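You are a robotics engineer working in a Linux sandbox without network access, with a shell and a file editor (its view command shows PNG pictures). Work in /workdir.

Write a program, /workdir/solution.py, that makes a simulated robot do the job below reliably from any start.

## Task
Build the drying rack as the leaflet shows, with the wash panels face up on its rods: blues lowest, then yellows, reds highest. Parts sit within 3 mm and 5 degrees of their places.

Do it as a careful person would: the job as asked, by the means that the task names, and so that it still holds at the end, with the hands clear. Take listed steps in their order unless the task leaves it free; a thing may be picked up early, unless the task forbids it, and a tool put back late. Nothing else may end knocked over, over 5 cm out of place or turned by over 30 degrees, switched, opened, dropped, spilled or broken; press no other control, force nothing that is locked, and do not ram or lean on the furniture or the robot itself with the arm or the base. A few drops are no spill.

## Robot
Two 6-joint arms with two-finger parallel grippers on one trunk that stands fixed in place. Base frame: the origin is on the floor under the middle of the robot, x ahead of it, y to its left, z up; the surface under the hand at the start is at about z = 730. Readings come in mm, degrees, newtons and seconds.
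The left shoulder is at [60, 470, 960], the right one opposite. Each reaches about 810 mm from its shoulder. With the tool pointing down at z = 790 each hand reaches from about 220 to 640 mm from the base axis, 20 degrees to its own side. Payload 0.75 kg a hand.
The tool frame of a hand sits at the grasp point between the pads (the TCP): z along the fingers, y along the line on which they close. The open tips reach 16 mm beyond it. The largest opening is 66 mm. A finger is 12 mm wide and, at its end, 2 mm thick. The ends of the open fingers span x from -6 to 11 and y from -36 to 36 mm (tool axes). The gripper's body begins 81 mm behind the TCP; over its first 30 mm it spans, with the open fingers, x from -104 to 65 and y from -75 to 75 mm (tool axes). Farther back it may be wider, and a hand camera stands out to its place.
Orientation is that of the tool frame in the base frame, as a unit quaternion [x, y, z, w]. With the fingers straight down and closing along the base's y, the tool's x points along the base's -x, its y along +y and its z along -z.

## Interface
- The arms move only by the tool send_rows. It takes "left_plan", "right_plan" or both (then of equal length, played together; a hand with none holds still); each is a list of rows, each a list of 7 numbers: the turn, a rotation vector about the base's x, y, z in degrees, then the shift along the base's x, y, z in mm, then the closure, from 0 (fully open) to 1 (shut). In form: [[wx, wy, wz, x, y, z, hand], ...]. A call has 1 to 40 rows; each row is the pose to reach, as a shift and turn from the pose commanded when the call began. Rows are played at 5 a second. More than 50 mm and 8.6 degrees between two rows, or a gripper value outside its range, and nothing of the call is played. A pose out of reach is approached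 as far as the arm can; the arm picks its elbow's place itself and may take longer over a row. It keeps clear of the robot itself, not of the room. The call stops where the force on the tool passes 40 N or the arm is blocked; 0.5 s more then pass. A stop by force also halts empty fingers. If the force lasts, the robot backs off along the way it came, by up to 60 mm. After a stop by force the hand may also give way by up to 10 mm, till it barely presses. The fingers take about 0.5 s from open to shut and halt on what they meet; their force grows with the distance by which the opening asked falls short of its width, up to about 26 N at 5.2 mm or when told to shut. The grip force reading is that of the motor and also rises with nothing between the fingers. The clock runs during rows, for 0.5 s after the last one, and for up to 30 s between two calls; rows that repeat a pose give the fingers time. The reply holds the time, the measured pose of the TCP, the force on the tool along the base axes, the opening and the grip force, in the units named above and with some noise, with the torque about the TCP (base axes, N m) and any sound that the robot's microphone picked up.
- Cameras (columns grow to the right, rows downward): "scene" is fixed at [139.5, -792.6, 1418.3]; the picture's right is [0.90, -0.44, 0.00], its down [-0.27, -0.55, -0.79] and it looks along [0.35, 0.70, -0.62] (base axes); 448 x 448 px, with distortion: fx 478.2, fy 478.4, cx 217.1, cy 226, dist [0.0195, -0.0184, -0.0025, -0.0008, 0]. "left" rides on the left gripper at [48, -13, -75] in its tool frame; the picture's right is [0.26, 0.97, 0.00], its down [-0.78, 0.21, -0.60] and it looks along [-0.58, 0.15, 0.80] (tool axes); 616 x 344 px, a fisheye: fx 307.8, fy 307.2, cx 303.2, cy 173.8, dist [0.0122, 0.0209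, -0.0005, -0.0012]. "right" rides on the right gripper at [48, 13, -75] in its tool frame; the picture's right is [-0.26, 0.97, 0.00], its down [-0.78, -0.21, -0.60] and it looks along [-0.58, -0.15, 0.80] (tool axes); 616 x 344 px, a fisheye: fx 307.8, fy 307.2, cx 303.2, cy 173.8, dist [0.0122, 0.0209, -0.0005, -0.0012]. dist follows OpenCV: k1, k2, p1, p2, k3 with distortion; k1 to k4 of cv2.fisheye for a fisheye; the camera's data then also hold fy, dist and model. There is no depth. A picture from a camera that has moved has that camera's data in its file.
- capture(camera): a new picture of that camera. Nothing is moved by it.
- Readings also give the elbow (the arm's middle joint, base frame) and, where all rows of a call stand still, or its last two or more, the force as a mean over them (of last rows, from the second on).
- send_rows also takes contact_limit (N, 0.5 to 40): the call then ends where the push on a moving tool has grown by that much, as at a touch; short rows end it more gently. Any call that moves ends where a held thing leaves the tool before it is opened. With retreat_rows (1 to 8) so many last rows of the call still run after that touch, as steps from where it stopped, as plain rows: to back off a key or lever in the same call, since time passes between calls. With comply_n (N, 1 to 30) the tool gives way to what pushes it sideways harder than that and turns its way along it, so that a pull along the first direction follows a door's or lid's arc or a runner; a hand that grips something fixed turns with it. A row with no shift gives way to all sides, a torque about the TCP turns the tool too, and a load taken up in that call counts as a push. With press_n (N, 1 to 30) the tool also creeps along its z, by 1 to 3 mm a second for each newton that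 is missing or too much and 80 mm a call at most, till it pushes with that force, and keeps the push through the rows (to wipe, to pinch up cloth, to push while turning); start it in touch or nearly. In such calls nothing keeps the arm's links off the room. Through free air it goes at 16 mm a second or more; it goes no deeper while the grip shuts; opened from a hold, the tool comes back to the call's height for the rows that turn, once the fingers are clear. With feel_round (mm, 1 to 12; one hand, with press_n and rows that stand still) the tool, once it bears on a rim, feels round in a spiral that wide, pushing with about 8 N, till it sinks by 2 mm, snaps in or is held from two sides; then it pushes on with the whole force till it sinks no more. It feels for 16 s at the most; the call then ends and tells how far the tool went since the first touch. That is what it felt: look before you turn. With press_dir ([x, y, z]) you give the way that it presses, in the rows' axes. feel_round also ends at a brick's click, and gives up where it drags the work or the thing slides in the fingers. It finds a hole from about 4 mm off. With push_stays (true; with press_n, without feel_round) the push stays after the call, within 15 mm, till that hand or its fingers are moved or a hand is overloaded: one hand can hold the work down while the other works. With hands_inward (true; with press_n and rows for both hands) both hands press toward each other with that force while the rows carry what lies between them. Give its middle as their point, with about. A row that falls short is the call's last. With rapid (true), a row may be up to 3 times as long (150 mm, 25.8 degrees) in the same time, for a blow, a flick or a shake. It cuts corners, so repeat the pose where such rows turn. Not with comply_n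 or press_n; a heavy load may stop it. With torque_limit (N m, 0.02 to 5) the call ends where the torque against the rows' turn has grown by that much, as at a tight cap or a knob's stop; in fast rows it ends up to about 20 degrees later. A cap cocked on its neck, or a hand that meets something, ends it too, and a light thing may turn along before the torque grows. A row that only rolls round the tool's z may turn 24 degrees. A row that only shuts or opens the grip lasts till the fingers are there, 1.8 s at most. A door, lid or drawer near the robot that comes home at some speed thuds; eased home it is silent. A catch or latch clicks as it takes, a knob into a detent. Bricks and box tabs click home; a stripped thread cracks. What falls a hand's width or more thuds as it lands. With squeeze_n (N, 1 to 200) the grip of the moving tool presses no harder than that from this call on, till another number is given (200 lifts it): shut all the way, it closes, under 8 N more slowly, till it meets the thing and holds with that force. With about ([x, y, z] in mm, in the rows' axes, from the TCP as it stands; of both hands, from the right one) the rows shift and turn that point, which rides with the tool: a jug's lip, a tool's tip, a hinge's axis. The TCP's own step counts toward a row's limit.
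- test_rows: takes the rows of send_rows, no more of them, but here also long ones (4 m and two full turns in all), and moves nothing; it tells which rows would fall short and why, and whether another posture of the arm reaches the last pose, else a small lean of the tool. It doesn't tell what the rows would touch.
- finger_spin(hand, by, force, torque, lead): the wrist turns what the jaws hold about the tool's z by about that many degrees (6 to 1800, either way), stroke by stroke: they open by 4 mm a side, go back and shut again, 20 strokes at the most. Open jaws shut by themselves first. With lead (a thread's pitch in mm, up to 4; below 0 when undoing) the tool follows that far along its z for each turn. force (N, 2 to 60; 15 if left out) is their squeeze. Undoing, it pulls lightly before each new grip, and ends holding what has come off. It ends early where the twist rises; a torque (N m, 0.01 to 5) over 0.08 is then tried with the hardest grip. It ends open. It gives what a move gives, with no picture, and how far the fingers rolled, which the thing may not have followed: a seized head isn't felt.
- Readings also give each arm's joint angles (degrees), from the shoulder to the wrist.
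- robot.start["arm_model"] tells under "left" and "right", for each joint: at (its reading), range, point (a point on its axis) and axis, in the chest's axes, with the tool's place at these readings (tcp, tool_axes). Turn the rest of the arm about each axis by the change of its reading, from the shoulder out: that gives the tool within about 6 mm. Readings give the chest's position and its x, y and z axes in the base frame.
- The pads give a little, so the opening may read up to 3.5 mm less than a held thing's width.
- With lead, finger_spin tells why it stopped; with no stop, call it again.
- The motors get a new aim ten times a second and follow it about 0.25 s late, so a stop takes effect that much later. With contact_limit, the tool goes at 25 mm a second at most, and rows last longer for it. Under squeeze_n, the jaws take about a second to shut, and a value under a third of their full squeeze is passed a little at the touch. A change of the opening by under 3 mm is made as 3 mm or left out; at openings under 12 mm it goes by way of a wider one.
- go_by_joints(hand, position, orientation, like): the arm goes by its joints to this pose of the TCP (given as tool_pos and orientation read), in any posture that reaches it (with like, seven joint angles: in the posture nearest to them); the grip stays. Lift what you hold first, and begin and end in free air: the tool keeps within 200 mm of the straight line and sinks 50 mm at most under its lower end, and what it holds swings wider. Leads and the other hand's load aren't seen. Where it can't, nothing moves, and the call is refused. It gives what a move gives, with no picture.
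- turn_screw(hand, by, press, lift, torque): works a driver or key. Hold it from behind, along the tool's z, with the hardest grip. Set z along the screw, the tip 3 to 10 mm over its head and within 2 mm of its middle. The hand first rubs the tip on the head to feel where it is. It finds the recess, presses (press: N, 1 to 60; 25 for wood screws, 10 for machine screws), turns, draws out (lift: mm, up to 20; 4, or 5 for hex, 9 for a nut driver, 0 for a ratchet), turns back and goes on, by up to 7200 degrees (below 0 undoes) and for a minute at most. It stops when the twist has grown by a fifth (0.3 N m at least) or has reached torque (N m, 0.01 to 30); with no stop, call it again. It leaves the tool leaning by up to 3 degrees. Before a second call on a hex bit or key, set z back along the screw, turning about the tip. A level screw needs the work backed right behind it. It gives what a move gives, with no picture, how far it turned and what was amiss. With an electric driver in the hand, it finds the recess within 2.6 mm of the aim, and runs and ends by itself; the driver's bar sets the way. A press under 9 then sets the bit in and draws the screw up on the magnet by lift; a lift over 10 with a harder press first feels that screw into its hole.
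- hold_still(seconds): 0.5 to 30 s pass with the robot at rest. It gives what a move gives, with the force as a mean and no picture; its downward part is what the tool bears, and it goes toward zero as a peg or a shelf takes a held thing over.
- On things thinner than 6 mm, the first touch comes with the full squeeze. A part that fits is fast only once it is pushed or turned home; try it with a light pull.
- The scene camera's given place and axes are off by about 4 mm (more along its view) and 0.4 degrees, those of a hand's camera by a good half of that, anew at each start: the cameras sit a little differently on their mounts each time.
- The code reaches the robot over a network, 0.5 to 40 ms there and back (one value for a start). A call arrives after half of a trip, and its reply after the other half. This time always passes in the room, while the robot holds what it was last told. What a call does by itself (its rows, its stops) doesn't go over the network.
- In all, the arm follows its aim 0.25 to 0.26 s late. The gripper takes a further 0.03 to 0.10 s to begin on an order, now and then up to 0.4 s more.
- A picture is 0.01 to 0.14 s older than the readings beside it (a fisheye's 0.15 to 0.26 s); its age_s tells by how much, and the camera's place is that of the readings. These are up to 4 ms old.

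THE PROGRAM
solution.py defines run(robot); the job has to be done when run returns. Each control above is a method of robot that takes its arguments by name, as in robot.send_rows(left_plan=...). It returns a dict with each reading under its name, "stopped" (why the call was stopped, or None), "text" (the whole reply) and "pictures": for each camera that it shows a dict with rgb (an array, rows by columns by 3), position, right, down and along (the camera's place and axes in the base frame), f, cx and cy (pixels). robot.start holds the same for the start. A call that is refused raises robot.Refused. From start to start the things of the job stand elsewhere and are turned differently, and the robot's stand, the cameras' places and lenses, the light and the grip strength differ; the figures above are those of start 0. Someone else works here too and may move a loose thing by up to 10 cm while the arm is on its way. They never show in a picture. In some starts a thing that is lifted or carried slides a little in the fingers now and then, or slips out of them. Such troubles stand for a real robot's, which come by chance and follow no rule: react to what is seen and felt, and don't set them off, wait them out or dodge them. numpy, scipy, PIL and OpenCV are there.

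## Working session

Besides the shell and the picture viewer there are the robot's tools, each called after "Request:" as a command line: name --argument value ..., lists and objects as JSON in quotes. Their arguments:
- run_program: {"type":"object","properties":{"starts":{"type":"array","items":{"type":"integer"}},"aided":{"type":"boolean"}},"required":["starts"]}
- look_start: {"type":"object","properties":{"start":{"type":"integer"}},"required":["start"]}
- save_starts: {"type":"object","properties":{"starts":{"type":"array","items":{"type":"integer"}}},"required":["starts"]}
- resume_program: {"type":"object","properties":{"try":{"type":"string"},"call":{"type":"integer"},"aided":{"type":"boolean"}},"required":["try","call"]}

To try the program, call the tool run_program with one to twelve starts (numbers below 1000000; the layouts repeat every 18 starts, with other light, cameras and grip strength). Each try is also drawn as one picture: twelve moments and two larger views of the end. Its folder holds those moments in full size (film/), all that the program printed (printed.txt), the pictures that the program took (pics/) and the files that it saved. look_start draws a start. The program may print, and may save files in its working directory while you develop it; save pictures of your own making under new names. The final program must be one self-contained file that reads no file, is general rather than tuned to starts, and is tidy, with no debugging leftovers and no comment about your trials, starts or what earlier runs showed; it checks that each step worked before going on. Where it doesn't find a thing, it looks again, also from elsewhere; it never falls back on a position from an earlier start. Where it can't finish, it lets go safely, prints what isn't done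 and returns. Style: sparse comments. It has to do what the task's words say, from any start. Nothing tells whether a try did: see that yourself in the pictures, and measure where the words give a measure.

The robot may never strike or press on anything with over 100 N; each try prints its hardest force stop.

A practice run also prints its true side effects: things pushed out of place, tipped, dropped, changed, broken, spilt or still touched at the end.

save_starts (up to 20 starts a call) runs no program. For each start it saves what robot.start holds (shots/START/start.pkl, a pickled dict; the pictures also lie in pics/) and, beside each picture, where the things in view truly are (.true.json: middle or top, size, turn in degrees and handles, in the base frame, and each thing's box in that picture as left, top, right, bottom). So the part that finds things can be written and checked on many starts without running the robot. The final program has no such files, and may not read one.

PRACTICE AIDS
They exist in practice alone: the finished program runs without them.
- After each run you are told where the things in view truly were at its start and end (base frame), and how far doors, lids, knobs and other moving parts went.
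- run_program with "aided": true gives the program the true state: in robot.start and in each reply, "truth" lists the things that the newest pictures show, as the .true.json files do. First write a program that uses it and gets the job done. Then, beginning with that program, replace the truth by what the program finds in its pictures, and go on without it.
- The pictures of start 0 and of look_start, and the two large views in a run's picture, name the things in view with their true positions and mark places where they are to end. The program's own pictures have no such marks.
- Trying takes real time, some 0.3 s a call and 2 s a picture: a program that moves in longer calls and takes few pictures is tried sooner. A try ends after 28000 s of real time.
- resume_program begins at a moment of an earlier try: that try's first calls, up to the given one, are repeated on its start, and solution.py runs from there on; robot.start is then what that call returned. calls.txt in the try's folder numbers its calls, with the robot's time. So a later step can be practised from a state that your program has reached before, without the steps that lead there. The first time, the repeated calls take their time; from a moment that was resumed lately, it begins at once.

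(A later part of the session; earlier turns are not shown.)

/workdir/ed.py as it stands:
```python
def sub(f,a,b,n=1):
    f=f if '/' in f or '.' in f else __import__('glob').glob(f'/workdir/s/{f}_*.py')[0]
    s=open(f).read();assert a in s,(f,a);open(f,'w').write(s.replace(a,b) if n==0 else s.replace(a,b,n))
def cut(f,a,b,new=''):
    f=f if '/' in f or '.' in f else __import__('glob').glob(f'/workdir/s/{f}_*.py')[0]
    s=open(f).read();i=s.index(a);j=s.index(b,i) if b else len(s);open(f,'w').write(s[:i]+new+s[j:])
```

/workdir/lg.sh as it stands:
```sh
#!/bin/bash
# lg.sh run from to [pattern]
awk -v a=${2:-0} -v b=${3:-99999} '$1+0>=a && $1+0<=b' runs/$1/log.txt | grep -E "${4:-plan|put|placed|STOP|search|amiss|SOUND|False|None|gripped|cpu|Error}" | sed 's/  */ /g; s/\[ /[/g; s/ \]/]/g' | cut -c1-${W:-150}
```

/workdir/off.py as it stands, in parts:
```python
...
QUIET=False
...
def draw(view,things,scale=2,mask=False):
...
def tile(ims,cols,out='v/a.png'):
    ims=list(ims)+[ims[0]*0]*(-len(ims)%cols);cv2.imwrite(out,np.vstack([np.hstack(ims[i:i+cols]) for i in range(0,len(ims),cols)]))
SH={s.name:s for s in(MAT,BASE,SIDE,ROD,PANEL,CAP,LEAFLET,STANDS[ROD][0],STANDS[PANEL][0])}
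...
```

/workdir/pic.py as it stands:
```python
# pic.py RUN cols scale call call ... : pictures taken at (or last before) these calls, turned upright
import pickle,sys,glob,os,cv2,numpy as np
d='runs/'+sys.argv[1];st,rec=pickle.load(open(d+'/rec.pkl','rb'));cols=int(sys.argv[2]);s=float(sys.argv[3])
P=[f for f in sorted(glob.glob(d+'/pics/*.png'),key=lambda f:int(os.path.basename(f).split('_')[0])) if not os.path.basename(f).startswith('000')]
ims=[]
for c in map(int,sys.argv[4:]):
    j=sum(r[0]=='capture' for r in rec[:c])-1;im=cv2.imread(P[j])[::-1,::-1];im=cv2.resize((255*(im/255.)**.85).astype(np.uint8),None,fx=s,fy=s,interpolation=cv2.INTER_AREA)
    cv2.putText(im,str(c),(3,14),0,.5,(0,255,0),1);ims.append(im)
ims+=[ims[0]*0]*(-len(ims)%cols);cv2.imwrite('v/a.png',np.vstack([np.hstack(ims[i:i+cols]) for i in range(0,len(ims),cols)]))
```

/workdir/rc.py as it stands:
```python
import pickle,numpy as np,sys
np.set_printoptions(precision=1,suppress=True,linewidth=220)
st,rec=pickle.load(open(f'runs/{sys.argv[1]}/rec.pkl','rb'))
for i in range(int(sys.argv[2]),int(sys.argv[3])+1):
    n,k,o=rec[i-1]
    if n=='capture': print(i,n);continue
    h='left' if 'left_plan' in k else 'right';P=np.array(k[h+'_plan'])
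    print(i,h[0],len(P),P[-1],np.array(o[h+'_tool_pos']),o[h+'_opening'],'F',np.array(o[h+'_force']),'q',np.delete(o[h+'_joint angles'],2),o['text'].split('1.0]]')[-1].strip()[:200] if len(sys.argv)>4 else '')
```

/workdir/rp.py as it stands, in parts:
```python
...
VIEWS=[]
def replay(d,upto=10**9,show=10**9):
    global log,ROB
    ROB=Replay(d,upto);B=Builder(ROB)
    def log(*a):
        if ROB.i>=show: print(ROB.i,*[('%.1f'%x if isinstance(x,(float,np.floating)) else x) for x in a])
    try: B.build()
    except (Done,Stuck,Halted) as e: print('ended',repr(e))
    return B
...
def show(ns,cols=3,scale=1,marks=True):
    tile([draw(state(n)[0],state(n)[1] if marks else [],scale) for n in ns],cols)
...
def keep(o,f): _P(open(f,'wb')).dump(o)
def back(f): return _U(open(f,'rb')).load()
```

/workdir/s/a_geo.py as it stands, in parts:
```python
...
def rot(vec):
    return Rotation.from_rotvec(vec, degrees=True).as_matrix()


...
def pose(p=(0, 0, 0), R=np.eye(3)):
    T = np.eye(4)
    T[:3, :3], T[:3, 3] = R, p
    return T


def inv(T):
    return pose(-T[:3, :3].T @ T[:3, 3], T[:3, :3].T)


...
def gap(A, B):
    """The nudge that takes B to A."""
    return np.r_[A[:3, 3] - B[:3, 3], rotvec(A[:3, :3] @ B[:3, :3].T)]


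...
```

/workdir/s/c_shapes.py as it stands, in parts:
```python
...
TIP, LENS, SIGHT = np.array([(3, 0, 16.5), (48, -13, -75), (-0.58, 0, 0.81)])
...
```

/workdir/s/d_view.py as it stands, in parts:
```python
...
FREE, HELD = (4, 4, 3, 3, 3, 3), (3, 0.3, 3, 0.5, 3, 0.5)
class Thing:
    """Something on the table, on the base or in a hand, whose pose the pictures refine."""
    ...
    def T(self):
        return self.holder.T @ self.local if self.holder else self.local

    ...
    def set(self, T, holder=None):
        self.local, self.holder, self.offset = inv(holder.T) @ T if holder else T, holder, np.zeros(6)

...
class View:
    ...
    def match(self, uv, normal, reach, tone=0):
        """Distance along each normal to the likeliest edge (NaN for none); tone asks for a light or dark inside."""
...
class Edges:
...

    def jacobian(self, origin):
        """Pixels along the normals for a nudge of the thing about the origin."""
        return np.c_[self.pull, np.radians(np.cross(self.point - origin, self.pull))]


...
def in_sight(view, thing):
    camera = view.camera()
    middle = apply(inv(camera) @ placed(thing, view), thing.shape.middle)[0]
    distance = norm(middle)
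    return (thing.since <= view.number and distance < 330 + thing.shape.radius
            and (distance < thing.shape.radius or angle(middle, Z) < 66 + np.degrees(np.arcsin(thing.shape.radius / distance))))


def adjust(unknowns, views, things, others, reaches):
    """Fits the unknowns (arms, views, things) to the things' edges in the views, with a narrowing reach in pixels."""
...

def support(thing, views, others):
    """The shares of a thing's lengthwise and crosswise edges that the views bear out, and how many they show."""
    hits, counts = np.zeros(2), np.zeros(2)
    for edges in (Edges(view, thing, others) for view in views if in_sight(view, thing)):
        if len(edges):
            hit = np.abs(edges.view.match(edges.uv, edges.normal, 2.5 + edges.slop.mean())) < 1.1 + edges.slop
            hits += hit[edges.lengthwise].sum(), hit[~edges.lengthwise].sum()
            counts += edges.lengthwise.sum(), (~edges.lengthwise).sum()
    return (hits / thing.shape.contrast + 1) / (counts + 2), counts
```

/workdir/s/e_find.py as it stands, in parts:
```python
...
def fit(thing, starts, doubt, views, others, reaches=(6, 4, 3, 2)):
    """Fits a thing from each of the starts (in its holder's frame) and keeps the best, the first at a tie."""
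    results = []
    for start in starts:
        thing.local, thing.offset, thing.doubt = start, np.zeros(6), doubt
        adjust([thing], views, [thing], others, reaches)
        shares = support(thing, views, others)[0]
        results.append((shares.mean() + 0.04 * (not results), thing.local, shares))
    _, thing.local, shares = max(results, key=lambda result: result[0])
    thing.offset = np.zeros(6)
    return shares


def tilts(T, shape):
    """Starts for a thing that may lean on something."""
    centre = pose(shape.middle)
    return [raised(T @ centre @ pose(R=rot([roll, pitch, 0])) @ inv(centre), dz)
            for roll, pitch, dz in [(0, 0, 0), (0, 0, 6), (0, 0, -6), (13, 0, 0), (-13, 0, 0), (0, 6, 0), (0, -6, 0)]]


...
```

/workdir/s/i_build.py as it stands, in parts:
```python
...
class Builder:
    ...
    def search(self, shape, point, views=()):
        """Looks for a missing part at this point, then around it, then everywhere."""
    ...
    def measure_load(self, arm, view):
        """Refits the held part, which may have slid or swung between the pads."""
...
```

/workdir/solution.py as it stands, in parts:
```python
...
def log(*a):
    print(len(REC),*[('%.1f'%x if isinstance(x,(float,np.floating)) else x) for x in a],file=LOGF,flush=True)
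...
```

```bash
cd /workdir; W=130 ./lg.sh 018_start19 218 420 'plan|placed|STOP|search|amiss|Stop|put|settle|down|seen|in hand|gripped' | head -120
```

```text
218 seen rod True [131. 103.] [70. 35.] [0. 0.1 -0. -0. 0. 0.]
218 seen side True [92.5 84.] [104. 98.] [-0.1 0.1 -0. 0. -0.1 -0.1]
218 seen side True [80.7 83.5] [81. 77.] [0.1 -0.2 -0.1 -0. 0. 0.1]
218 seen rod True [128.2 87.5] [108. 36.] [-0. 0.1 -0. 0. 0. 0.]
218 placed [-0. 0.4 -0. -0. 0. 0.]
218 plan the left ultramarine panel, 52 mm up 23.9 True right from [462.6 -335. 753.6] grasp [-53.5 0. 10.9 0. -42. 0.] 66.0
221 seen panel True [96.4 79.] [108. 60.] [-0.2 -0. 0.1 0. -0. -0.1]
223 settle [-1. 0.5 -1.8 0.1 -0.2 0.1]
224 down [-0.1 -1.1 -0.3 -0.5 0.3 -0.5]
225 gripped 51.0 [-0.6 -0.9 -0.2 -0.5 0.4 -0.1]
227 in hand [67.7 61.] [94. 57.] [-0.7 -0.2 3.8 0.3 0.5 0.2]
229 in hand [64.8 98.2] [86. 54.] [18.5 0. 2. -0. 18.3 -0.1]
231 settle [0.2 1. 1.2 0.3 0.1 0.3]
232 settle [1.3 -0.4 0.2 0.1 -0.2 -0.2]
233 settle [0.6 0.1 0.3 -0.1 0.1 -0.1]
233 put [-0.6 -0. 0.8 0.1 -0.1 0.1]
238 base amiss
246 seen panel True [81.3 74.2] [137. 64.] [3.4 1.2 0.1 0.1 -0. 0.5]
246 seen side True [71. 84.7] [67. 57.] [-0.3 -0. -0.2 0.1 0.1 0.]
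246 seen rod True [125. 131.9] [50. 22.] [0. 0.4 -0. -0. 0. -0.]
246 seen rod True [128.9 151.6] [66. 21.] [-0.1 -2.6 0. 0. 0. 0.]
249 seen panel True [79. 80.] [274. 128.] [-0.3 -0.4 0.4 0. 0.2 0.3]
249 seen rod True [123.4 121.3] [135. 56.] [0. 0.1 -0. 0. 0. -0.]
252 seen panel True [85.5 73.2] [411. 192.] [-0.2 -0.1 0.1 0. 0.1 0.]
252 seen rod True [127.3 112.7] [201. 79.] [0. 0.2 -0. 0. 0. -0.]
252 placed [2.3 0.6 0.7 0.2 0.3 0.9]
252 plan None 25.7 False right from [606.9 -14.8 796.9] grasp [-53.5 0. 10.9 0. -42. 0.] 66.0
254 seen panel True [79.8 64.7] [107. 49.] [-0.2 -0. 0.2 0. 0. -0.1]
256 settle [0.4 0. 4. 0.6 -0.2 0.2]
257 settle [0.7 -1.4 -0.5 -0.2 0.1 0.2]
258 settle [-0.8 -1.6 -2.5 -0.5 0.2 -0.6]
259 settle [0.1 -1.5 -1.8 -0.2 0.2 -0.1]
260 down [0.2 -1. -3. -0.2 0.4 -0.1]
262 settle [-0.4 -0.4 -3.2 -0.4 0.1 0.2]
263 settle [1.1 1. 2.5 0.5 -0.1 -0.3]
264 settle [-0.7 0.2 0. -0.2 0.1 -0.4]
265 down [-0.8 -0.8 -0.2 -0.1 0.1 -0.]
266 gripped 51.0 [-1.2 -1.2 -0.2 -0.1 0.1 0.2]
268 in hand [82.8 42.9] [91. 54.] [0.8 -0.5 -1.1 0.4 0.3 0.]
270 in hand [64.4 96.4] [85. 54.] [18. 0.1 5.9 -0.1 18.9 -0.1]
272 settle [-0.5 -2. -1.5 -0.4 0.4 0.2]
273 settle [0.1 0.8 0.1 0.1 -0.1 -0.]
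278 seen panel True [79.9 89.4] [137. 64.] [0. -0.8 -0.1 0. 0. -0.7]
278 placed [606.9 -15.6 797.]
278 plan None 26.6 False right from [606.9 -15.6 797.] grasp [-57.1 0. 15. 0. -42. 0.] 66.0
280 seen panel True [73.1 54.2] [106. 46.] [-0.2 -0.3 0. 0. 0.2 -0.3]
282 settle [2.5 0.1 3.1 0.3 -0.2 -0.2]
283 settle [-0.4 -1.1 -2.2 -0.3 0.1 -0.2]
284 down [0.8 0.2 -1.6 0. -0.2 -0.1]
285 gripped 50.8 [0.6 -0.8 -1.3 -0.2 0. -0.1]
287 in hand [89.7 46.7] [95. 58.] [0.5 -0. -2.1 -0.1 -0.3 -0.2]
289 in hand [96.9 67.2] [95. 59.] [-1.2 -0.1 1.2 0. -0.5 -0.2]
291 settle [0.4 0. -1.2 -0.1 0.1 -0.1]
296 seen panel True [97.1 92.4] [137. 64.] [0.1 0. -0.1 -0. 0.1 -0.]
296 placed [462.7 -335. 753.5]
296 plan the near rod, 48 mm up 9.4 True right from [576.1 -52.4 789.8] grasp [-24.1 0. 10.4 0. -12. 0.] 28
298 seen rod True [124.5 141.1] [77. 9.] [-0.1 0.6 -0. -0. -0. 0.]
300 settle [1.8 -2.2 1.3 -0. 0. -0.2]
301 settle [0.2 0.1 0.2 -0.2 -0. 0.1]
302 down [0.8 0.2 0.1 0.2 -0. 0.1]
303 gripped 8.5 [-0.3 0. -0.3 0.1 0.3 0.]
305 in hand [124.6 50.] [17. 0.] [0.1 0.1 0.6 0. -0.5 0.2]
307 in hand [124.6 50.] [17. 0.] [-0.1 0. -0.6 0. 0.3 0.1]
309 settle [-0.1 1.4 -0.2 0.3 0.2 0.2]
310 settle [0.9 1.2 1.1 0. -0.4 -0.1]
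311 settle [-1.3 -0.3 -0.7 -0.2 0. 0.2]
312 settle [0.4 0.8 3. 0.1 -0. -0.]
313 settle [-0.5 -0.2 0.5 0.1 -0. 0.]
314 put [1.6 1.7 0.6 0.4 -0.5 0.3]
317 in hand [124.6 50.] [17. 0.] [-0.2 0. -0.6 0. 0.5 0.1]
319 settle [1.5 1.5 2. 0. -0.2 0.1]
320 settle [-1.1 0.2 -1.2 0.1 -0.2 0.1]
321 settle [-0.9 -0.3 -1.9 -0.3 0.3 0.]
322 settle [-1.1 0.2 -1.5 -0. -0.1 0.1]
323 settle [0.7 -0.3 0.3 -0.2 -0. -0.1]
324 put [0.4 0.8 1.1 0.5 -0.4 0.]
332 seen rod True [127.1 107.3] [68. 35.] [0. -0.3 0. 0. 0. 0.]
332 seen side True [91.7 87.1] [106. 99.] [-0. 0.1 -0. 0.1 -0.1 -0.2]
332 seen side True [77.1 89.7] [68. 66.] [-0.1 -0.1 -0.2 -0. -0. 0.2]
332 seen rod True [119.4 70.5] [106. 36.] [-0. -0.2 -0. 0. 0. -0.]
332 placed [0. 0.5 0. 0. -0. 0.]
332 plan the left ultramarine panel, 52 mm up 23.7 True right from [462.7 -335. 753.5] grasp [-53.5 0. 10.9 0. -42. 0.] 66.0
335 seen panel True [95.5 77.4] [108. 60.] [-0.7 -0. 0.2 0. -0.1 0.]
337 settle [-0.6 0.1 0.7 -0.1 0.3 -0.3]
338 down [0.1 0.1 -0.7 0.1 -0.2 0.]
339 gripped 50.8 [-1.1 -1.8 -1. -0.1 0.1 -0.3]
341 in hand [80.4 65.5] [95. 56.] [-2.5 -0.2 1.6 -0.1 -0.2 -0.1]
343 in hand [73.4 41.1] [92. 54.] [1.5 -0.1 -1.4 -0.1 0.3 0.]
345 settle [1.2 -3.1 -1.2 -0.5 -0.1 -0.3]
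346 settle [-0.8 0.5 -0.9 0.2 0. 0.3]
347 settle [-1.3 0.6 -0.9 0. 0. 0.]
348 settle [-0.4 0.1 -0.9 0.1 0. 0.2]
348 put [0.4 -0.3 1.9 -0.1 -0. -0.2]
353 seen panel True [79.9 93.9] [137. 64.] [0.8 0.5 0.1 0.1 -0. -0.1]
353 seen side True [91. 80.9] [65. 45.] [-0.4 -0. -0. 0.1 -0. 0.1]
353 seen rod True [126.8 66.2] [64. 19.] [-0. -3.3 -0. -0. -0. 0.]
353 seen rod True [125.2 78.1] [68. 22.] [-0. -2.5 0. 0. 0. -0.]
358 seen rod True [125.5 66.7] [155. 72.] [0.3 -4.7 -0. -0. -0. 0.]
364 seen rod True [123.5 68.7] [286. 98.] [-0.4 -4.1 -0. -0. -0. 0.1]
364 placed [1.3 0.2 0.1 0.1 -0. -0.1]
364 plan None 23.9 False right from [604. -15.7 796.2] grasp [-53.5 0. 10.9 0. -42. 0.] 66.0
367 seen panel True [63.6 63.1] [108. 63.] [-0.4 -0.4 0.3 -0. 0.2 -0.1]
369 settle [1.5 -1.6 1.6 -0.1 0. -0.]
370 settle [0.2 -0.5 -1.3 0. -0.1 0.]
371 down [1.4 0.2 0.2 0.2 -0.2 -0.2]
372 gripped 50.8 [1.8 0.4 0.5 0.4 0. -0.1]
374 in hand [67.5 96.9] [75. 30.] [16.7 -0. 6.4 -0.1 17.8 -0.1]
376 in hand [97.8 97.1] [43. 33.] [3.2 0. 3.3 -0. 4.5 -0.]
378 settle [1.7 -3.7 0.5 0. 0.1 0.1]
379 settle [-1.4 -1.6 -4.6 -0.6 0.4 -0.2]
380 settle [-0.7 1.7 1.6 0.1 -0.3 0.2]
381 settle [0.6 0.9 1.3 0.3 -0.2 0.]
386 seen panel False [26.6 40.9] [137. 64.] [-4.9 -4.9 -0. 0. -0. -0.6]
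389 seen panel False [21.7 30.] [274. 128.] [-4.3 6.1 0.1 0. 0.1 -1.1]
392 seen panel False [30.3 19.1] [411. 192.] [-4.2 -4.3 -0. 0. -0.2 -0.2]
392 search panel [604.1 -16. 796.6]
396 placed [604.1 -16. 796.6]
396 plan None 10.4 False right from [630. -63.5 789.8] grasp [-26. 0. 10.4 0. -22. 0.] 28
398 seen rod True [49.8 90.6] [75. 8.] [0. 0.6 0. 0. 0. -0.]
400 settle [-0.5 0. 1.7 -0. 0.3 0.2]
```

View /workdir/runs/018_start17/film.png

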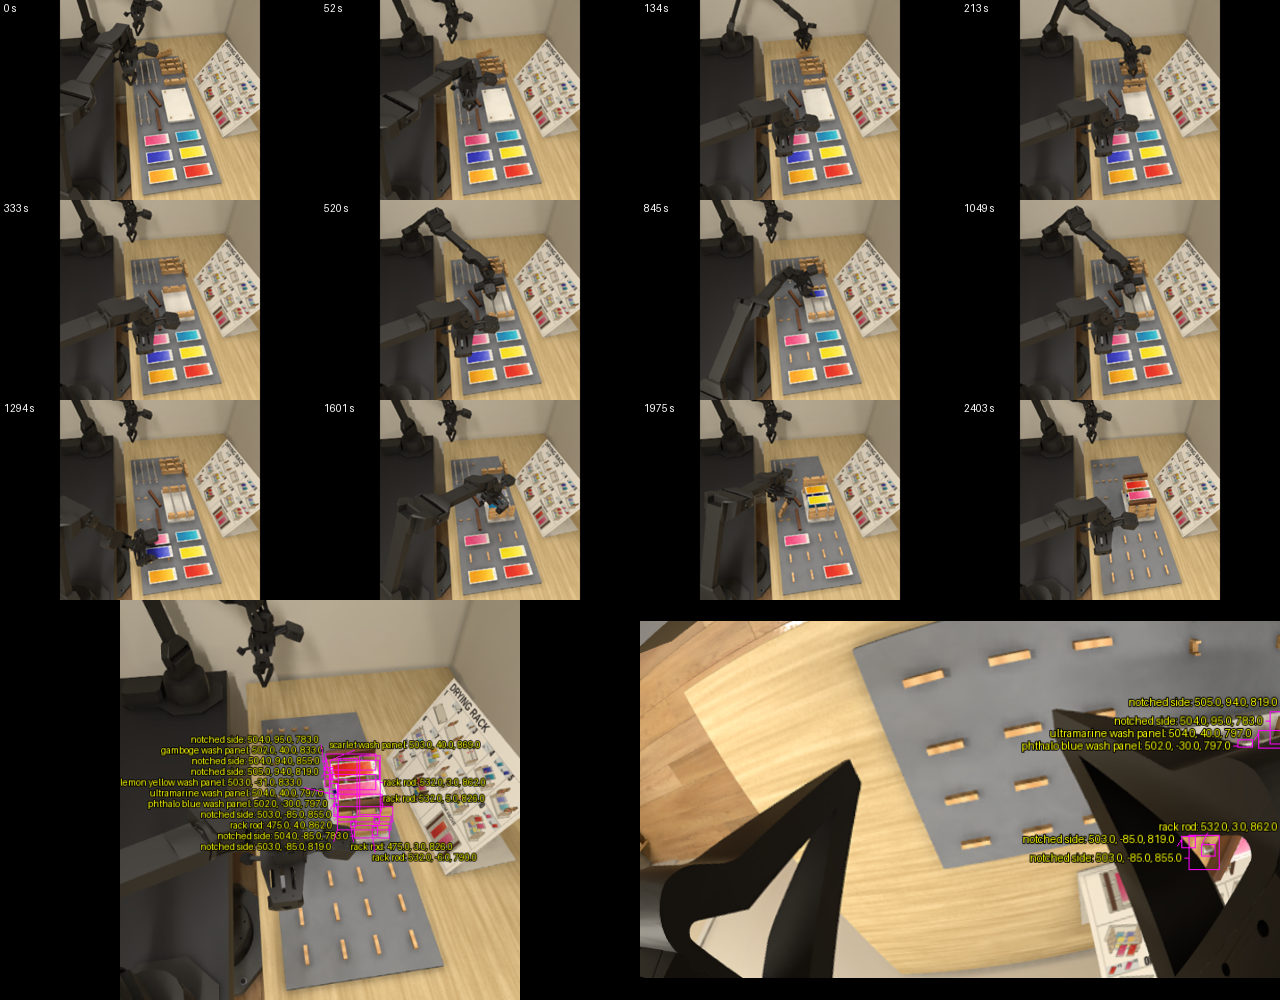

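```bash
cd /workdir; cat > t22.py <<'E'
import re,sys,glob,numpy as np
for d in sorted(glob.glob('runs/%s_start*'%sys.argv[1])):
    print(d);plan='';k=0;n=0;rows=[]
    for l in open(d+'/log.txt'):
        if ' plan ' in l:
            m=re.search(r'(side|rod|panel|cap)',l);g=re.search(r'grasp \[(.*?)\]',l).group(1).split()
            plan=(m.group(1) if m else 'x')+' off %s tilt %s'%(g[0],g[4]);k=0
        if 'gripped' in l: n+=1;op=l.split()[2]
        if 'in hand' in l:
            v=[np.array(x.split(),float) for x in re.findall(r'\[(.*?)\]',l)];k+=1
            if abs(v[2][4])>4 or np.abs(v[2][:3]).max()>4.5: print('  ',l.split()[0],plan,op,'look',k,v[0].round(),v[1],v[2][[0,2,4]])
        if 'STOPPED' in l: print('  ',l.split()[0],plan,op,'look',k,l[12:70])
    print('  carries',n)
E
python t22.py 018 | cut -c1-130
```

```text
runs/018_start0
   103 side off 1.4 tilt -12. 14.9 look 2 [88. 69.] [32. 40.] [1.5 5.2 0.2]
   160 rod off 0.9 tilt -12. 8.6 look 1 stopped in row 5 (right hand): the held thing left the too
   298 x off 0.9 tilt -12. 50.8 look 2 [89. 96.] [80. 24.] [1.3 6.5 0.2]
   370 panel off -15. tilt -22. 50.8 look 2 [78. 67.] [86. 53.] [1.  1.4 4.6]
  carries 16
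runs/018_start10
  carries 5
runs/018_start17
   60 side off 1.4 tilt -12. 14.8 look 1 [73. 83.] [31. 39.] [ 2.9 -4.9  2.9]
  carries 34
runs/018_start19
   229 panel off -53.5 tilt -42. 51.0 look 2 [65. 98.] [86. 54.] [18.5  2.  18.3]
   270 x off -53.5 tilt -42. 51.0 look 2 [64. 96.] [85. 54.] [18.   5.9 18.9]
   374 x off -53.5 tilt -42. 50.8 look 1 [68. 97.] [75. 30.] [16.7  6.4 17.8]
   376 x off -53.5 tilt -42. 50.8 look 2 [98. 97.] [43. 33.] [3.2 3.3 4.5]
  carries 12
runs/018_start2
   61 side off -12.6 tilt -12. 15.0 look 1 topped in row 11 (left hand): the held thing left the tool
   187 side off -2.8 tilt -42. 15.0 look 3 [88. 65.] [30. 15.] [ 5.1 -4.  16. ]
   273 side off -15.4 tilt -32. 15.0 look 4 stopped in row 5 (right hand): the held thing left the too
  carries 6
runs/018_start7
   710 rod off 25.9 tilt -12. 8.3 look 2 stopped in row 6 (left hand): the held thing left the tool
  carries 17
```

```bash
cd /workdir; python pic.py 018_start19 2 1 227 229 374 376; python rc.py 018_start19 225 233 | cut -c1-170
```

```text
225 r 5 [0. 0. 0. 0. 0. 0. 1.] [ 406.5 -339.7  760. ] 51.0 F [-2.8 -1.1  3. ] q [  31.8   26.2  140.7 -135.1   30.8  169.1] 
226 r 5 [ 0.9 -0.1 -0.3 -2.3 -2.8 33.   1. ] [ 403.9 -340.   787.4] 51.0 F [ 1.3  0.3 -2.3] q [  31.8   19.4  142.2 -128.6   27.   161.7] 
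227 capture
228 r 19 [ -0.1  -0.1   2.4  38.3 329.3  27.2   1. ] [443.  -15.2 813.4] 51.0 F [-1.  -3.3  0.7] q [ 61.   47.5  73.5 -50.2  48.2  94.8] 
229 capture
230 r 12 [  0.9 -18.5   0.5 111.1  -4.2   1.9   1. ] [553.  -16.8 813.2] 51.0 F [-0.9 -2.6  1.9] q [ 54.2  59.3  60.1 -74.7  44.5 105.9] 
231 r 11 [ -0.4  -0.3  -0.1  -7.1   4.4 -12.9   1. ] [549.7 -17.7 799. ] 51.0 F [-2.3 -3.5  1.6] q [ 54.8  61.3  59.2 -75.7  45.9 107.4] 
232 r 11 [0.3 0.1 0.3 0.2 1.  1.2 1. ] [548.6 -16.2 800. ] 51.0 F [-2.6 -3.4  1.3] q [ 54.8  60.9  59.6 -75.5  45.4 107.3] 
233 r 11 [ 0.1 -0.1 -0.1  0.6 -0.2  0.1  1. ] [549.3 -16.8 799.9] 51.0 F [-1.2 -2.4  2.4] q [ 54.8  61.   59.6 -76.1  45.4 108.1] 
```

View /workdir/v/a.png

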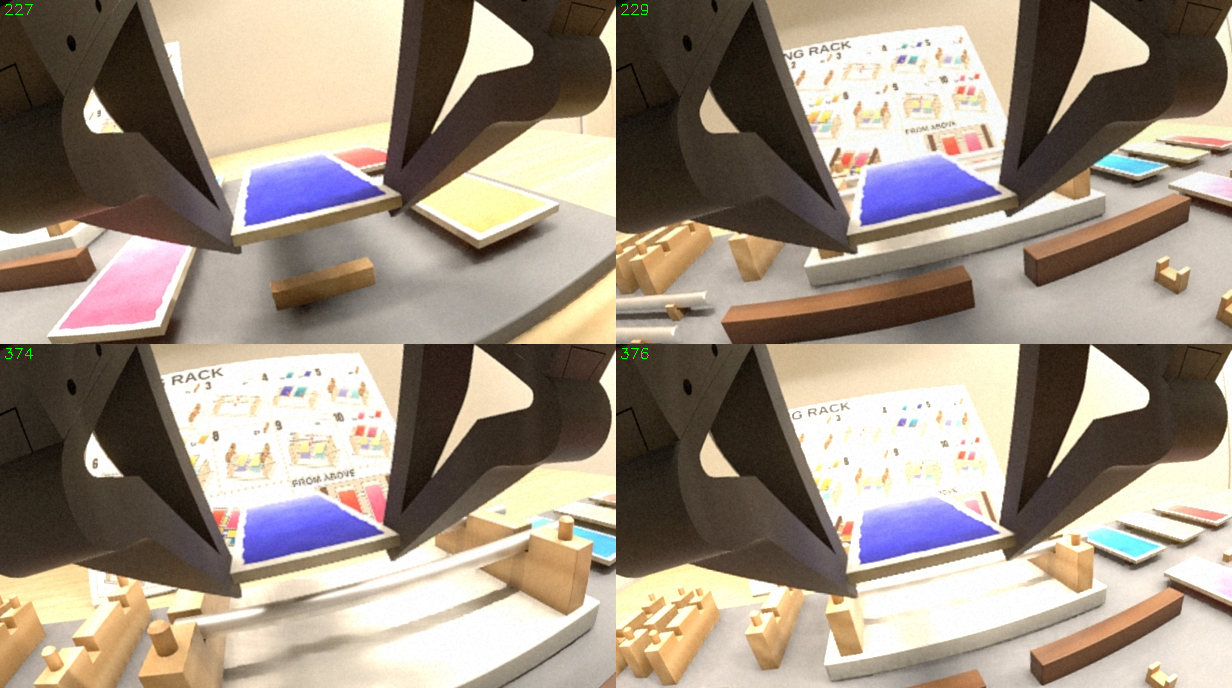

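```bash
cd /workdir; cat off.py | head -40
cat > t23.py <<'E'
# save states from replays: held-part looks, searches, final builder
import sys
exec(open('rp.py').read())
run,upto=sys.argv[1],int(sys.argv[2]);HELDS=[];SEARCH=[]
_ml=Builder.measure_load
def ml(s,arm,view):
    p=arm.load;HELDS.append((ROB.i,p.shape.name,p.local.copy(),view,view.arm.error.copy(),[(t.shape,t.T.copy()) for t in s.table.things if t is not p]));_ml(s,arm,view)
Builder.measure_load=ml
_se=Builder.search
def se(s,shape,point,views=()):
    n=len(VIEWS);before=[(t.shape,t.T.copy()) for t in s.table.things];_se(s,shape,point,views)
    SEARCH.append((ROB.i,shape,point,[v for v,_ in VIEWS[n:]],before))
Builder.search=se
B=replay(run,upto)
keep((B,HELDS,SEARCH),f'st/{run}.pkl');print(run,len(HELDS),len(SEARCH))
E
mkdir -p st; cp -r s s018; export OMP_NUM_THREADS=1; (time python t23.py 018_start0 9999; python t23.py 018_start10 9999) 2>&1 | tail -8 & (python t23.py 018_start19 9999; python t23.py 018_start2 9999) 2>&1 | tail -8; wait; ls -la st
```

```text
# offline harness
import pickle,glob,time,sys,os,collections
import numpy as np
np.set_printoptions(precision=1,suppress=True,linewidth=220)
QUIET=False
def log(*a):
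    if not QUIET: print(*[('%.1f'%x if isinstance(x,(float,np.floating)) else x) for x in a])
for f in sorted(glob.glob('s/[a-y]_*.py')): exec(compile(open(f).read(),f,'exec'))
RUNS=[0,19,38,61,80,100,120,140,161]
class Rob: pass
def load(r,run='010'):
    st,LOG=pickle.load(open(f'runs/{run}_start{r}/log.pkl','rb'));rob=Rob();rob.start=st;arms={h:Arm(rob,h,s) for h,s in(('left',1),('right',-1))};views=[];truth={}
    for k,(h,pic,o,tr,cmd) in enumerate(LOG):
        arms[h].note(o);views.append(View(arms[h],pic,k+1))
        for t in tr: truth[(t['name'],tuple(np.round(np.array(t['centre'])/3)))]=t
    return list(arms.values()),views,list(truth.values())
def draw(view,things,scale=2,mask=False):
    im=cv2.resize((255*(view.image[:,:,::-1]/65280.)**.8).astype(np.uint8),None,fx=scale,fy=scale,interpolation=cv2.INTER_CUBIC)
    if mask:
        cs,_=cv2.findContours(view.clear,cv2.RETR_LIST,cv2.CHAIN_APPROX_NONE);cv2.drawContours(im,[((c+.5)*scale).astype(np.int32) for c in cs],-1,(255,0,255),1)
    for t in things:
        if not in_sight(view,t): continue
        e=Edges(view,t,things)
        if not len(e): continue
        d=view.match(e.uv,e.normal,2+e.slop.mean())
        for u,ok in zip((e.uv+.5)*scale-.5,np.abs(d)<1+e.slop): cv2.circle(im,(int(round(u[0]*16)),int(round(u[1]*16))),16,(0,255,0) if ok else (0,0,255),-1,cv2.LINE_AA,4)
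    return im[::-1,::-1]
def tile(ims,cols,out='v/a.png'):
    ims=list(ims)+[ims[0]*0]*(-len(ims)%cols);cv2.imwrite(out,np.vstack([np.hstack(ims[i:i+cols]) for i in range(0,len(ims),cols)]))
SH={s.name:s for s in(MAT,BASE,SIDE,ROD,PANEL,CAP,LEAFLET,STANDS[ROD][0],STANDS[PANEL][0])}
def restore(r):
    arms,views,truth=load(r);E,TH=pickle.load(open(f'v/full{r}.pkl','rb'));tb=Table(arms)
    for a,e in zip(arms,E): a.error=e
    for n,T,c in TH:
        t=Thing(SH[n],T);t.colour=c;(tb.things if len(t.shape.samples) else tb.fixtures).append(t)
    tb.mat,tb.base=tb.things[:2];tb.stands=[(ROD if t.shape.name=='cradles' else PANEL,t.T) for t in tb.fixtures[1:]]
    return tb,views,truth
ended Stuck('a side is out of reach')
018_start0 35 1

real	1m26.782s
user	1m19.840s
sys	0m0.679s
ended Stuck('the base was lost')
018_start10 11 0
ended Stuck('a panel is out of reach')
018_start19 27 1
ended Stuck('a side is out of reach')
018_start2 19 2
total 145388
drwxr-xr-x  2 agent agent     4096 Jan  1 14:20 .
drwxr-xr-x 12 agent agent     4096 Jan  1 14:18 ..
-rw-r--r--  1 agent agent 55072524 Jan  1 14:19 018_start0.pkl
-rw-r--r--  1 agent agent 16385757 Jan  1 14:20 018_start10.pkl
-rw-r--r--  1 agent agent 43167509 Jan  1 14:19 018_start19.pkl
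-rw-r--r--  1 agent agent 34234754 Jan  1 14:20 018_start2.pkl
```

```bash
cd /workdir; export OMP_NUM_THREADS=1; cat > t24.py <<'E'
exec(open('rp.py').read())
ims=[]
for run in ('018_start0','018_start2','018_start19'):
    B,H,S=back(f'st/{run}.pkl')
    for i,shape,point,views,before in S:
        print(run,i,shape.name,point,len(views))
        th=[Thing(s,T) for s,T in before]
        ims+=[draw(v,th,.75) for v in views[:2]]
tile(ims,2)
E
python t24.py; W=150 ./lg.sh 018_start2 55 2000 'plan|placed|STOP|search|amiss|Stop|found|put'
```

```text
018_start0 167 rod [362.2 -47.7 752. ] 2
018_start2 68 side [481.5 139.8 769.5] 2
018_start2 280 side [552.9 -42.3 769.6] 2
018_start19 396 panel [604.1 -16.  796.6] 2
61 STOPPED stopped in row 11 (left hand): the held thing left the tool; the commanded pose is now the measured one
64 search side [481.5 139.8 769.5]
68 found side [93.4 88.1] 59.5 [457.2 144.5 767.] [30.8 -109.6 -109.6] True
70 plan the left side, 18 mm up 30.3 False left from [457.2 144.5 767.] grasp [0. -8. 41.6 40.6 -40.6 83.2] 50
94 placed [543.5 213. 759.9]
94 plan the left side, 18 mm up 5.3 True left from [607.7 468. 760.] grasp [-12.6 0. 35. 0. -12. 0.] 38
108 put [0.4 -0. 0.5 0. -0.2 -0.1]
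113 placed [0.5 -0.3 -0.1 0. 0. 0.]
113 plan the right side, 18 mm up 18.5 False left from [543.5 213. 759.9] grasp [-0. 0. 35.1 0. -22. 0.] 38
133 placed [500.8 52. 777.4]
133 plan the right side, 18 mm up 12.8 True right from [500.8 52. 777.4] grasp [-15.4 0. 35. 0. -32. 0.] 38
160 plan the right side, 18 mm up 15.9 True right from [500.7 52.9 777.5] grasp [-2.8 0. 34.6 0. -42. 0.] 38
184 put [2.2 1.4 16.4 0.2 -0.4 -0.1]
197 put [1.1 -0.7 13.3 0. 0.1 -0.1]
208 put [-0.3 1.9 13.4 0.4 -0.3 0.1]
216 put [2.8 1.6 11.6 0.1 -0.6 0.1]
224 put [1.5 3. 12.2 0.4 -0.6 0.2]
233 put [1.6 0.1 12.3 0.2 -0.6 0.4]
245 placed [570.2 -91.8 759.7]
245 plan the right side, 18 mm up 9.7 True right from [570.2 -91.8 759.7] grasp [-15.4 0. 35. 0. -32. 0.] 38
260 put [1. 2.3 11.3 0.1 -0.2 0.5]
268 put [1. -1.2 4.8 -0.3 -0.1 0.]
273 STOPPED stopped in row 5 (right hand): the held thing left the tool; the commanded pose is now the measured one
276 search side [552.9 -42.3 769.6]
280 found side [93.2 88.8] 34.3 [549.8 -12.8 767.] [3.3 125.8 125.8] True
```

View /workdir/v/a.png

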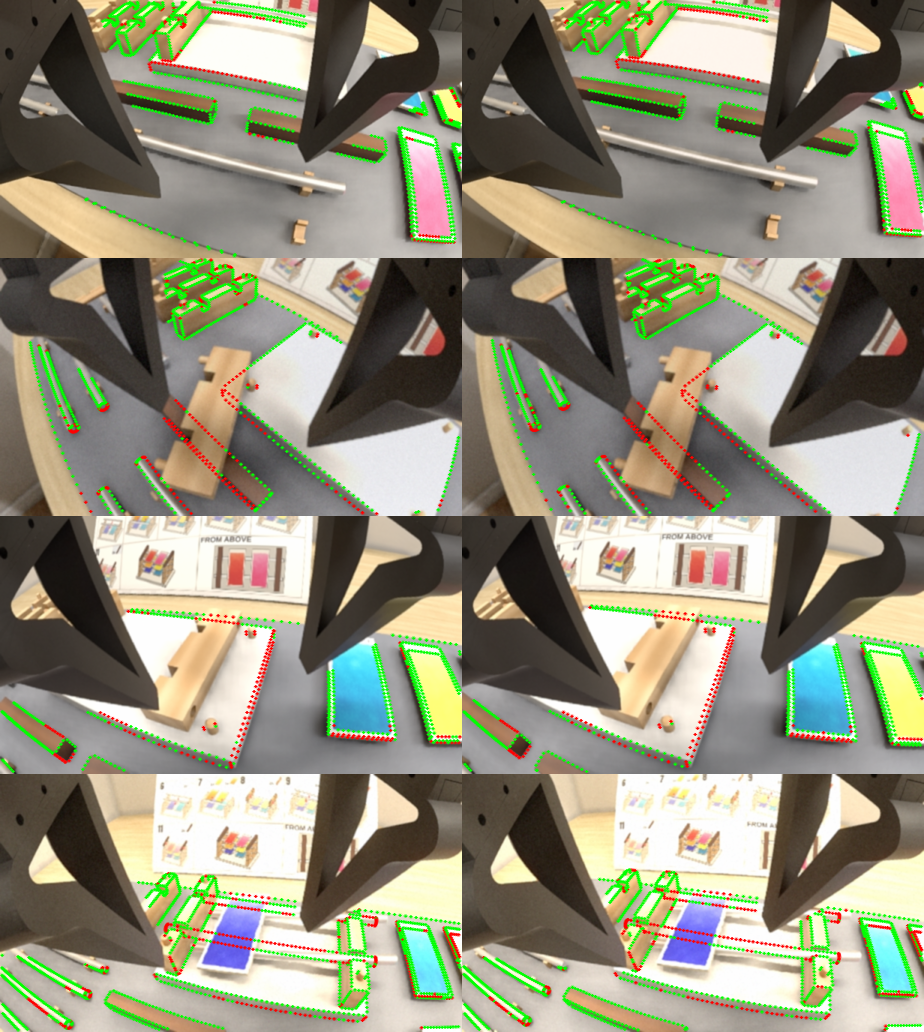

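```bash
cd /workdir; export OMP_NUM_THREADS=1; cat > e1.py <<'E'
from ed import *
sub('d','''    def jacobian(self, origin):''','''    def hits(self):
        if not len(self):
            return np.zeros(0, bool)
        return np.abs(self.view.match(self.uv, self.normal, 2.5 + self.slop.mean())) < 1.1 + self.slop

    def jacobian(self, origin):''')
cut('d','def support(thing',None,'''def support(thing, views, others):
    """The shares of a thing's lengthwise and crosswise edges that the views bear out, and how many they show."""
    hits, counts = np.zeros(2), np.zeros(2)
    for edges in (Edges(view, thing, others) for view in views if in_sight(view, thing)):
        hit = edges.hits()
        hits += hit[edges.lengthwise].sum(), hit[~edges.lengthwise].sum()
        counts += edges.lengthwise.sum(), (~edges.lengthwise).sum()
    return (hits / thing.shape.contrast + 1) / (counts + 2), counts


def evidence(thing, views, others):
    """How much of the pictures speaks for a pose; edges that fall on each other count once."""
    total = 0
    for edges in (Edges(view, thing, others) for view in views if in_sight(view, thing)):
        cells, hit = (edges.uv // 5) @ [1, 1000], edges.hits()
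        total += len(set(cells[hit])) - 0.5 * len(set(cells[~hit]))
    return total


''')
cut('e','    results = []\n    for start','def tilts','''    results = []
    for start in starts:
        thing.local, thing.offset, thing.doubt = start, np.zeros(6), doubt
        adjust([thing], views, [thing], others, reaches)
        score = evidence(thing, views, others) if len(starts) > 1 else 0
        results.append((score + (0.1 * abs(score) + 2) * (not results), thing.local))
    thing.local, thing.offset = max(results, key=lambda result: result[0])[1], np.zeros(6)
    return support(thing, views, others)[0]


''')
E
python e1.py; cat > t25.py <<'E'
# in-hand fit: recorded looks, with the prior spoilt as by a slide
exec(open('rp.py').read());QUIET=True
rng=np.random.default_rng(0)
for run in sys.argv[1:]:
    B,H,S=back(f'st/{run}.pkl')
    for k,(i,name,local,view,err,th) in enumerate(H):
        if name=='rod' or (k%2 and run!='018_start19' and i not in(103,298,370,187)): continue
        arm=view.arm;arm.error=err;p=Thing(SH[name],local);p.holder=arm;arm.load=p
        B.table.things=[Thing(s,T) for s,T in th]+[p]
        t=time.time();B.measure_load(arm,view);ref=p.local;t=time.time()-t;out=[]
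        sh,c=support(p,[view],B.table.things);ev=evidence(p,[view],B.table.things)
        for d in ((0,-6,0),(3,-5,5),(-3,-6,-10)):
            pads=pose(TIP-Z*5);p.local=pads@pose((d[0],0,d[1]),rot(Y*d[2]))@inv(pads)@ref
            B.measure_load(arm,view);out.append(gap(p.local,ref)[[0,2,4]])
        print(run[9:],i,name,gap(ref,local)[[0,2,4]],(100*sh).round(),c,ev,*out)
E
python t25.py 018_start19 018_start10 > v/o1.txt & python t25.py 018_start0 018_start2 > v/o2.txt; wait; cat v/o1.txt v/o2.txt | sed 's/  */ /g; s/\[ /[/g; s/ \]/]/g'
```

```text
19 64 side [-1.4 0.2 -0.5] [95. 78.] [35. 47.] 56.5 [-0.3 0. -0.3] [-0.3 0.1 -0.3] [-0.3 0. -0.3]
19 66 side [-0.2 -0.3 -0.4] [87. 82.] [36. 49.] 58.0 [0. -0.1 -0.] [0. -0. 0.] [-0.1 -0.1 -0.1]
19 108 side [0.5 -0.2 -0.3] [95. 68.] [55. 26.] 66.5 [0. -0. 0.] [0. -0. 0.] [0.2 -0.4 1.]
19 111 side [0.8 0.4 -0.2] [95. 81.] [57. 29.] 76.0 [-0.1 0.1 -0.8] [-0.2 0.2 -1.] [-0.2 0.1 -1.]
19 130 side [-1. 0.6 -0.6] [92. 94.] [38. 31.] 59.0 [0. -0. 0.] [0.1 -0.1 0.] [-0. -0. -0.]
19 132 side [-0.4 0.3 0.2] [95. 91.] [40. 32.] 62.5 [-0. 0. -0.] [-0. 0. -0.] [0.1 -0.2 -0.2]
19 227 panel [-0.7 3.8 0.5] [68. 61.] [94. 57.] 51.0 [-2. -1.8 -0.2] [1.1 -1.5 0.4] [-5.9 1.3 -1.1]
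19 229 panel [0.6 -3.8 -0.3] [77. 59.] [93. 54.] 51.0 [0.2 -0.3 0.] [1.2 -1.3 0.1] [0. -0.2 -0.1]
19 268 panel [0.8 -1.1 0.3] [83. 43.] [91. 54.] 44.0 [1.1 -1.3 0.] [-0.1 0. 0.1] [0.1 -0.3 -0.]
19 270 panel [-5.9 4.9 -0.2] [79. 50.] [98. 58.] 50.0 [-0.3 0.4 -0.1] [2.3 -2. -0.] [-0.9 0.8 -0.4]
19 287 panel [0.5 -2.1 -0.3] [90. 47.] [95. 58.] 55.5 [0. -0.2 -0.] [-0. -0. 0.] [-0.2 -0.1 -0.2]
19 289 panel [-1.2 1.2 -0.5] [97. 67.] [95. 59.] 79.5 [-0.2 0.2 -0.1] [-0.2 0.3 -0.] [-0.4 0.4 -0.2]
19 341 panel [-2.5 1.6 -0.2] [80. 66.] [95. 56.] 60.0 [-1.5 1.1 0.3] [-1.5 1.3 0.5] [-0.5 -3.5 0.4]
19 343 panel [1.5 -1.4 0.3] [73. 41.] [92. 54.] 37.5 [0.3 -0.5 0.1] [6.5 -6.1 -1.8] [-0. -0.3 -0.2]
19 374 panel [0.9 -1.9 0.] [94. 45.] [94. 54.] 49.5 [1.2 -1.3 0.2] [-0.3 0.2 0.1] [0.1 -0.2 0.]
19 376 panel [1.1 -2. 0.3] [64. 98.] [86. 54.] 47.0 [3.6 -6.7 0.2] [7. -4.9 4.2] [-11.5 -11.4 -18.3]
10 60 side [-0.8 -0.6 -1.] [96. 85.] [25. 25.] 44.0 [-0.2 0.1 -0.4] [0.5 -0.2 0.6] [-0.3 0.1 -0.5]
10 80 side [-1. -0.6 -1.] [94. 94.] [30. 16.] 43.5 [-0.2 0.3 -0.1] [0.1 -0.3 -0.1] [-0.5 0.2 -0.6]
10 221 panel [0. 0. 0.] [12. 12.] [75. 63.] -37.5 [0.1 -10.6 12.7] [3.9 -4.2 5.] [-4.5 -7.9 -10.]
0 59 side [-0.2 -0.2 -0.4] [77. 93.] [41. 28.] 51.0 [-0.1 0.1 -0.1] [0.7 -0.7 0.5] [-0.1 0.1 -0.1]
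0 82 side [0.2 -0.4 0.] [62. 83.] [43. 27.] 38.5 [-0.2 0.2 -0.2] [-0.2 0.3 -0.2] [-0.3 0.3 -0.2]
0 101 side [0.6 -2.7 0.8] [94. 85.] [31. 39.] 55.0 [0.1 -0.2 -0.] [0.4 -0.6 0.2] [-0. -0.1 -0.1]
0 103 side [1.9 4.9 0.6] [88. 69.] [32. 40.] 41.5 [0.9 -1.1 0.9] [-0.2 0.5 1.3] [-1. 1.1 -0.9]
0 113 side [-0.8 1.1 0.4] [79. 81.] [32. 40.] 51.5 [-0.8 0.9 -0.7] [0.7 -0.8 0.7] [-0.9 1.1 -0.8]
0 206 panel [-1.7 0.1 -0.3] [86. 81.] [86. 52.] 103.0 [-0.2 0.1 0.1] [-0.4 0.3 0.1] [-0.1 0.1 -0.]
0 224 panel [-1.2 -0.1 0.1] [89. 96.] [78. 24.] 90.0 [-0. 0. -0.] [-0.1 0.1 0.] [0. 0. -0.1]
0 245 side [-0.2 -0.5 -0.1] [82. 83.] [42. 27.] 51.5 [-0.4 0.4 -0.3] [-0.4 0.5 -0.3] [-0.5 0.5 -0.4]
0 276 side [0.7 -0.6 0.2] [76. 86.] [44. 26.] 44.5 [-0.3 0.3 -0.2] [3.2 -4.1 2.6] [-0.3 0.3 -0.3]
0 296 panel [-1. -0.5 0.2] [87. 96.] [80. 24.] 89.0 [0.5 -0.1 -0.3] [0.1 0. -0.1] [0. 0.1 -0.1]
0 298 panel [1.3 6.5 0.2] [89. 96.] [80. 24.] 92.0 [0. -0. 0.] [-0.1 -0. 0.1] [0.1 -0. -0.]
0 314 panel [-0.3 -0.6 -0.1] [84. 69.] [84. 52.] 86.5 [0.1 -0.1 0.1] [-0.3 0.1 0.2] [0. -0. -0.]
0 370 panel [1. 1.4 4.6] [78. 67.] [86. 53.] 83.0 [0.1 -0.1 0.1] [-0.2 0.1 0.1] [0.1 -0.1 0.]
0 393 panel [0. 0.1 0.1] [79. 81.] [88. 40.] 91.0 [0.1 -0.2 0.2] [0. -0.2 0.2] [0.1 -0.2 0.1]
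0 418 side [-0.1 0.2 -0.1] [91. 80.] [43. 28.] 54.0 [0.1 -0.1 0.] [0. -0. 0.] [-0. -0. -0.]
0 436 side [-0. -0. 0.3] [98. 86.] [43. 26.] 59.5 [-0. -0.1 -0.] [-0.5 -0.1 -0.4] [-0.1 -0.1 -0.1]
2 60 side [-0.8 0.3 -0.9] [93. 89.] [41. 26.] 58.0 [-0.2 0.2 -0.1] [-0.2 0.2 -0.1] [-0.3 0.3 -0.2]
2 84 side [0.5 -0.3 -0.2] [92. 83.] [57. 28.] 72.0 [-0.1 0. -0.8] [-0.2 0.1 -0.9] [-0.2 -0. -1.1]
2 103 side [0.1 0.1 0.6] [91. 82.] [41. 31.] 54.0 [0.3 -0.4 0.2] [0.3 -0.3 0.2] [0.1 -0.2 0.1]
2 105 side [0.8 2.8 3.] [95. 78.] [42. 30.] 58.5 [-0.1 0.1 -0.1] [-0.2 0.1 -0.1] [-0.3 0.1 -0.3]
2 124 side [-0.6 0.3 -0.] [98. 88.] [38. 40.] 69.0 [0. -0. 0.] [-0. 0. -0.] [-0. 0. -0.]
2 172 side [-0.3 0.7 -0.1] [68. 71.] [45. 29.] 36.0 [0.3 -0.6 0.2] [0.4 -0.6 0.3] [0.2 -0.6 0.1]
2 187 side [4. 3.2 0.3] [89. 62.] [44. 30.] 44.5 [0.4 -0.6 0.1] [0.4 -0.7 0.2] [0.3 -0.5 0.1]
2 200 side [2.2 -2.8 1.4] [97. 73.] [30. 13.] 28.5 [0.9 -5.3 -0.3] [3.4 -6.4 1.5] [-4.3 -0.5 -4.4]
2 219 side [-0.8 -0.1 0.3] [88. 75.] [31. 14.] 31.0 [-1.5 -0.1 -1.2] [-0.9 -0. -0.7] [-0.1 0. -0.]
2 236 side [-0.1 -0.5 0.3] [97. 88.] [32. 15.] 37.5 [-0.1 -0. -0.1] [-0.1 -0. -0.1] [-0.1 -0. -0.1]
2 256 side [-0.1 0.3 0.3] [92. 91.] [38. 30.] 57.0 [0. -0. 0.] [-0. 0. 0.] [0. -0. 0.]
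2 271 side [0.9 -0.2 1.6] [97. 94.] [37. 29.] 56.5 [0. -0.1 0.] [0. -0. 0.] [0. -0. 0.]
```

```bash
cd /workdir; export OMP_NUM_THREADS=1; cat > t26.py <<'E'
exec(open('rp.py').read());QUIET=True
B,H,S=back('st/018_start19.pkl');ims=[]
for k,(i,name,local,view,err,th) in enumerate(H):
    if i in (227,289,341,343):
        arm=view.arm;arm.error=err;p=Thing(SH[name],local);p.holder=arm;arm.load=p
        if i==289: fit(p,[local],HELD,[view],[p])
        ims.append(draw(view,[p],3)[400:800,620:1270])
tile(ims,2)
E
python t26.py
```

```text
(no output)
```

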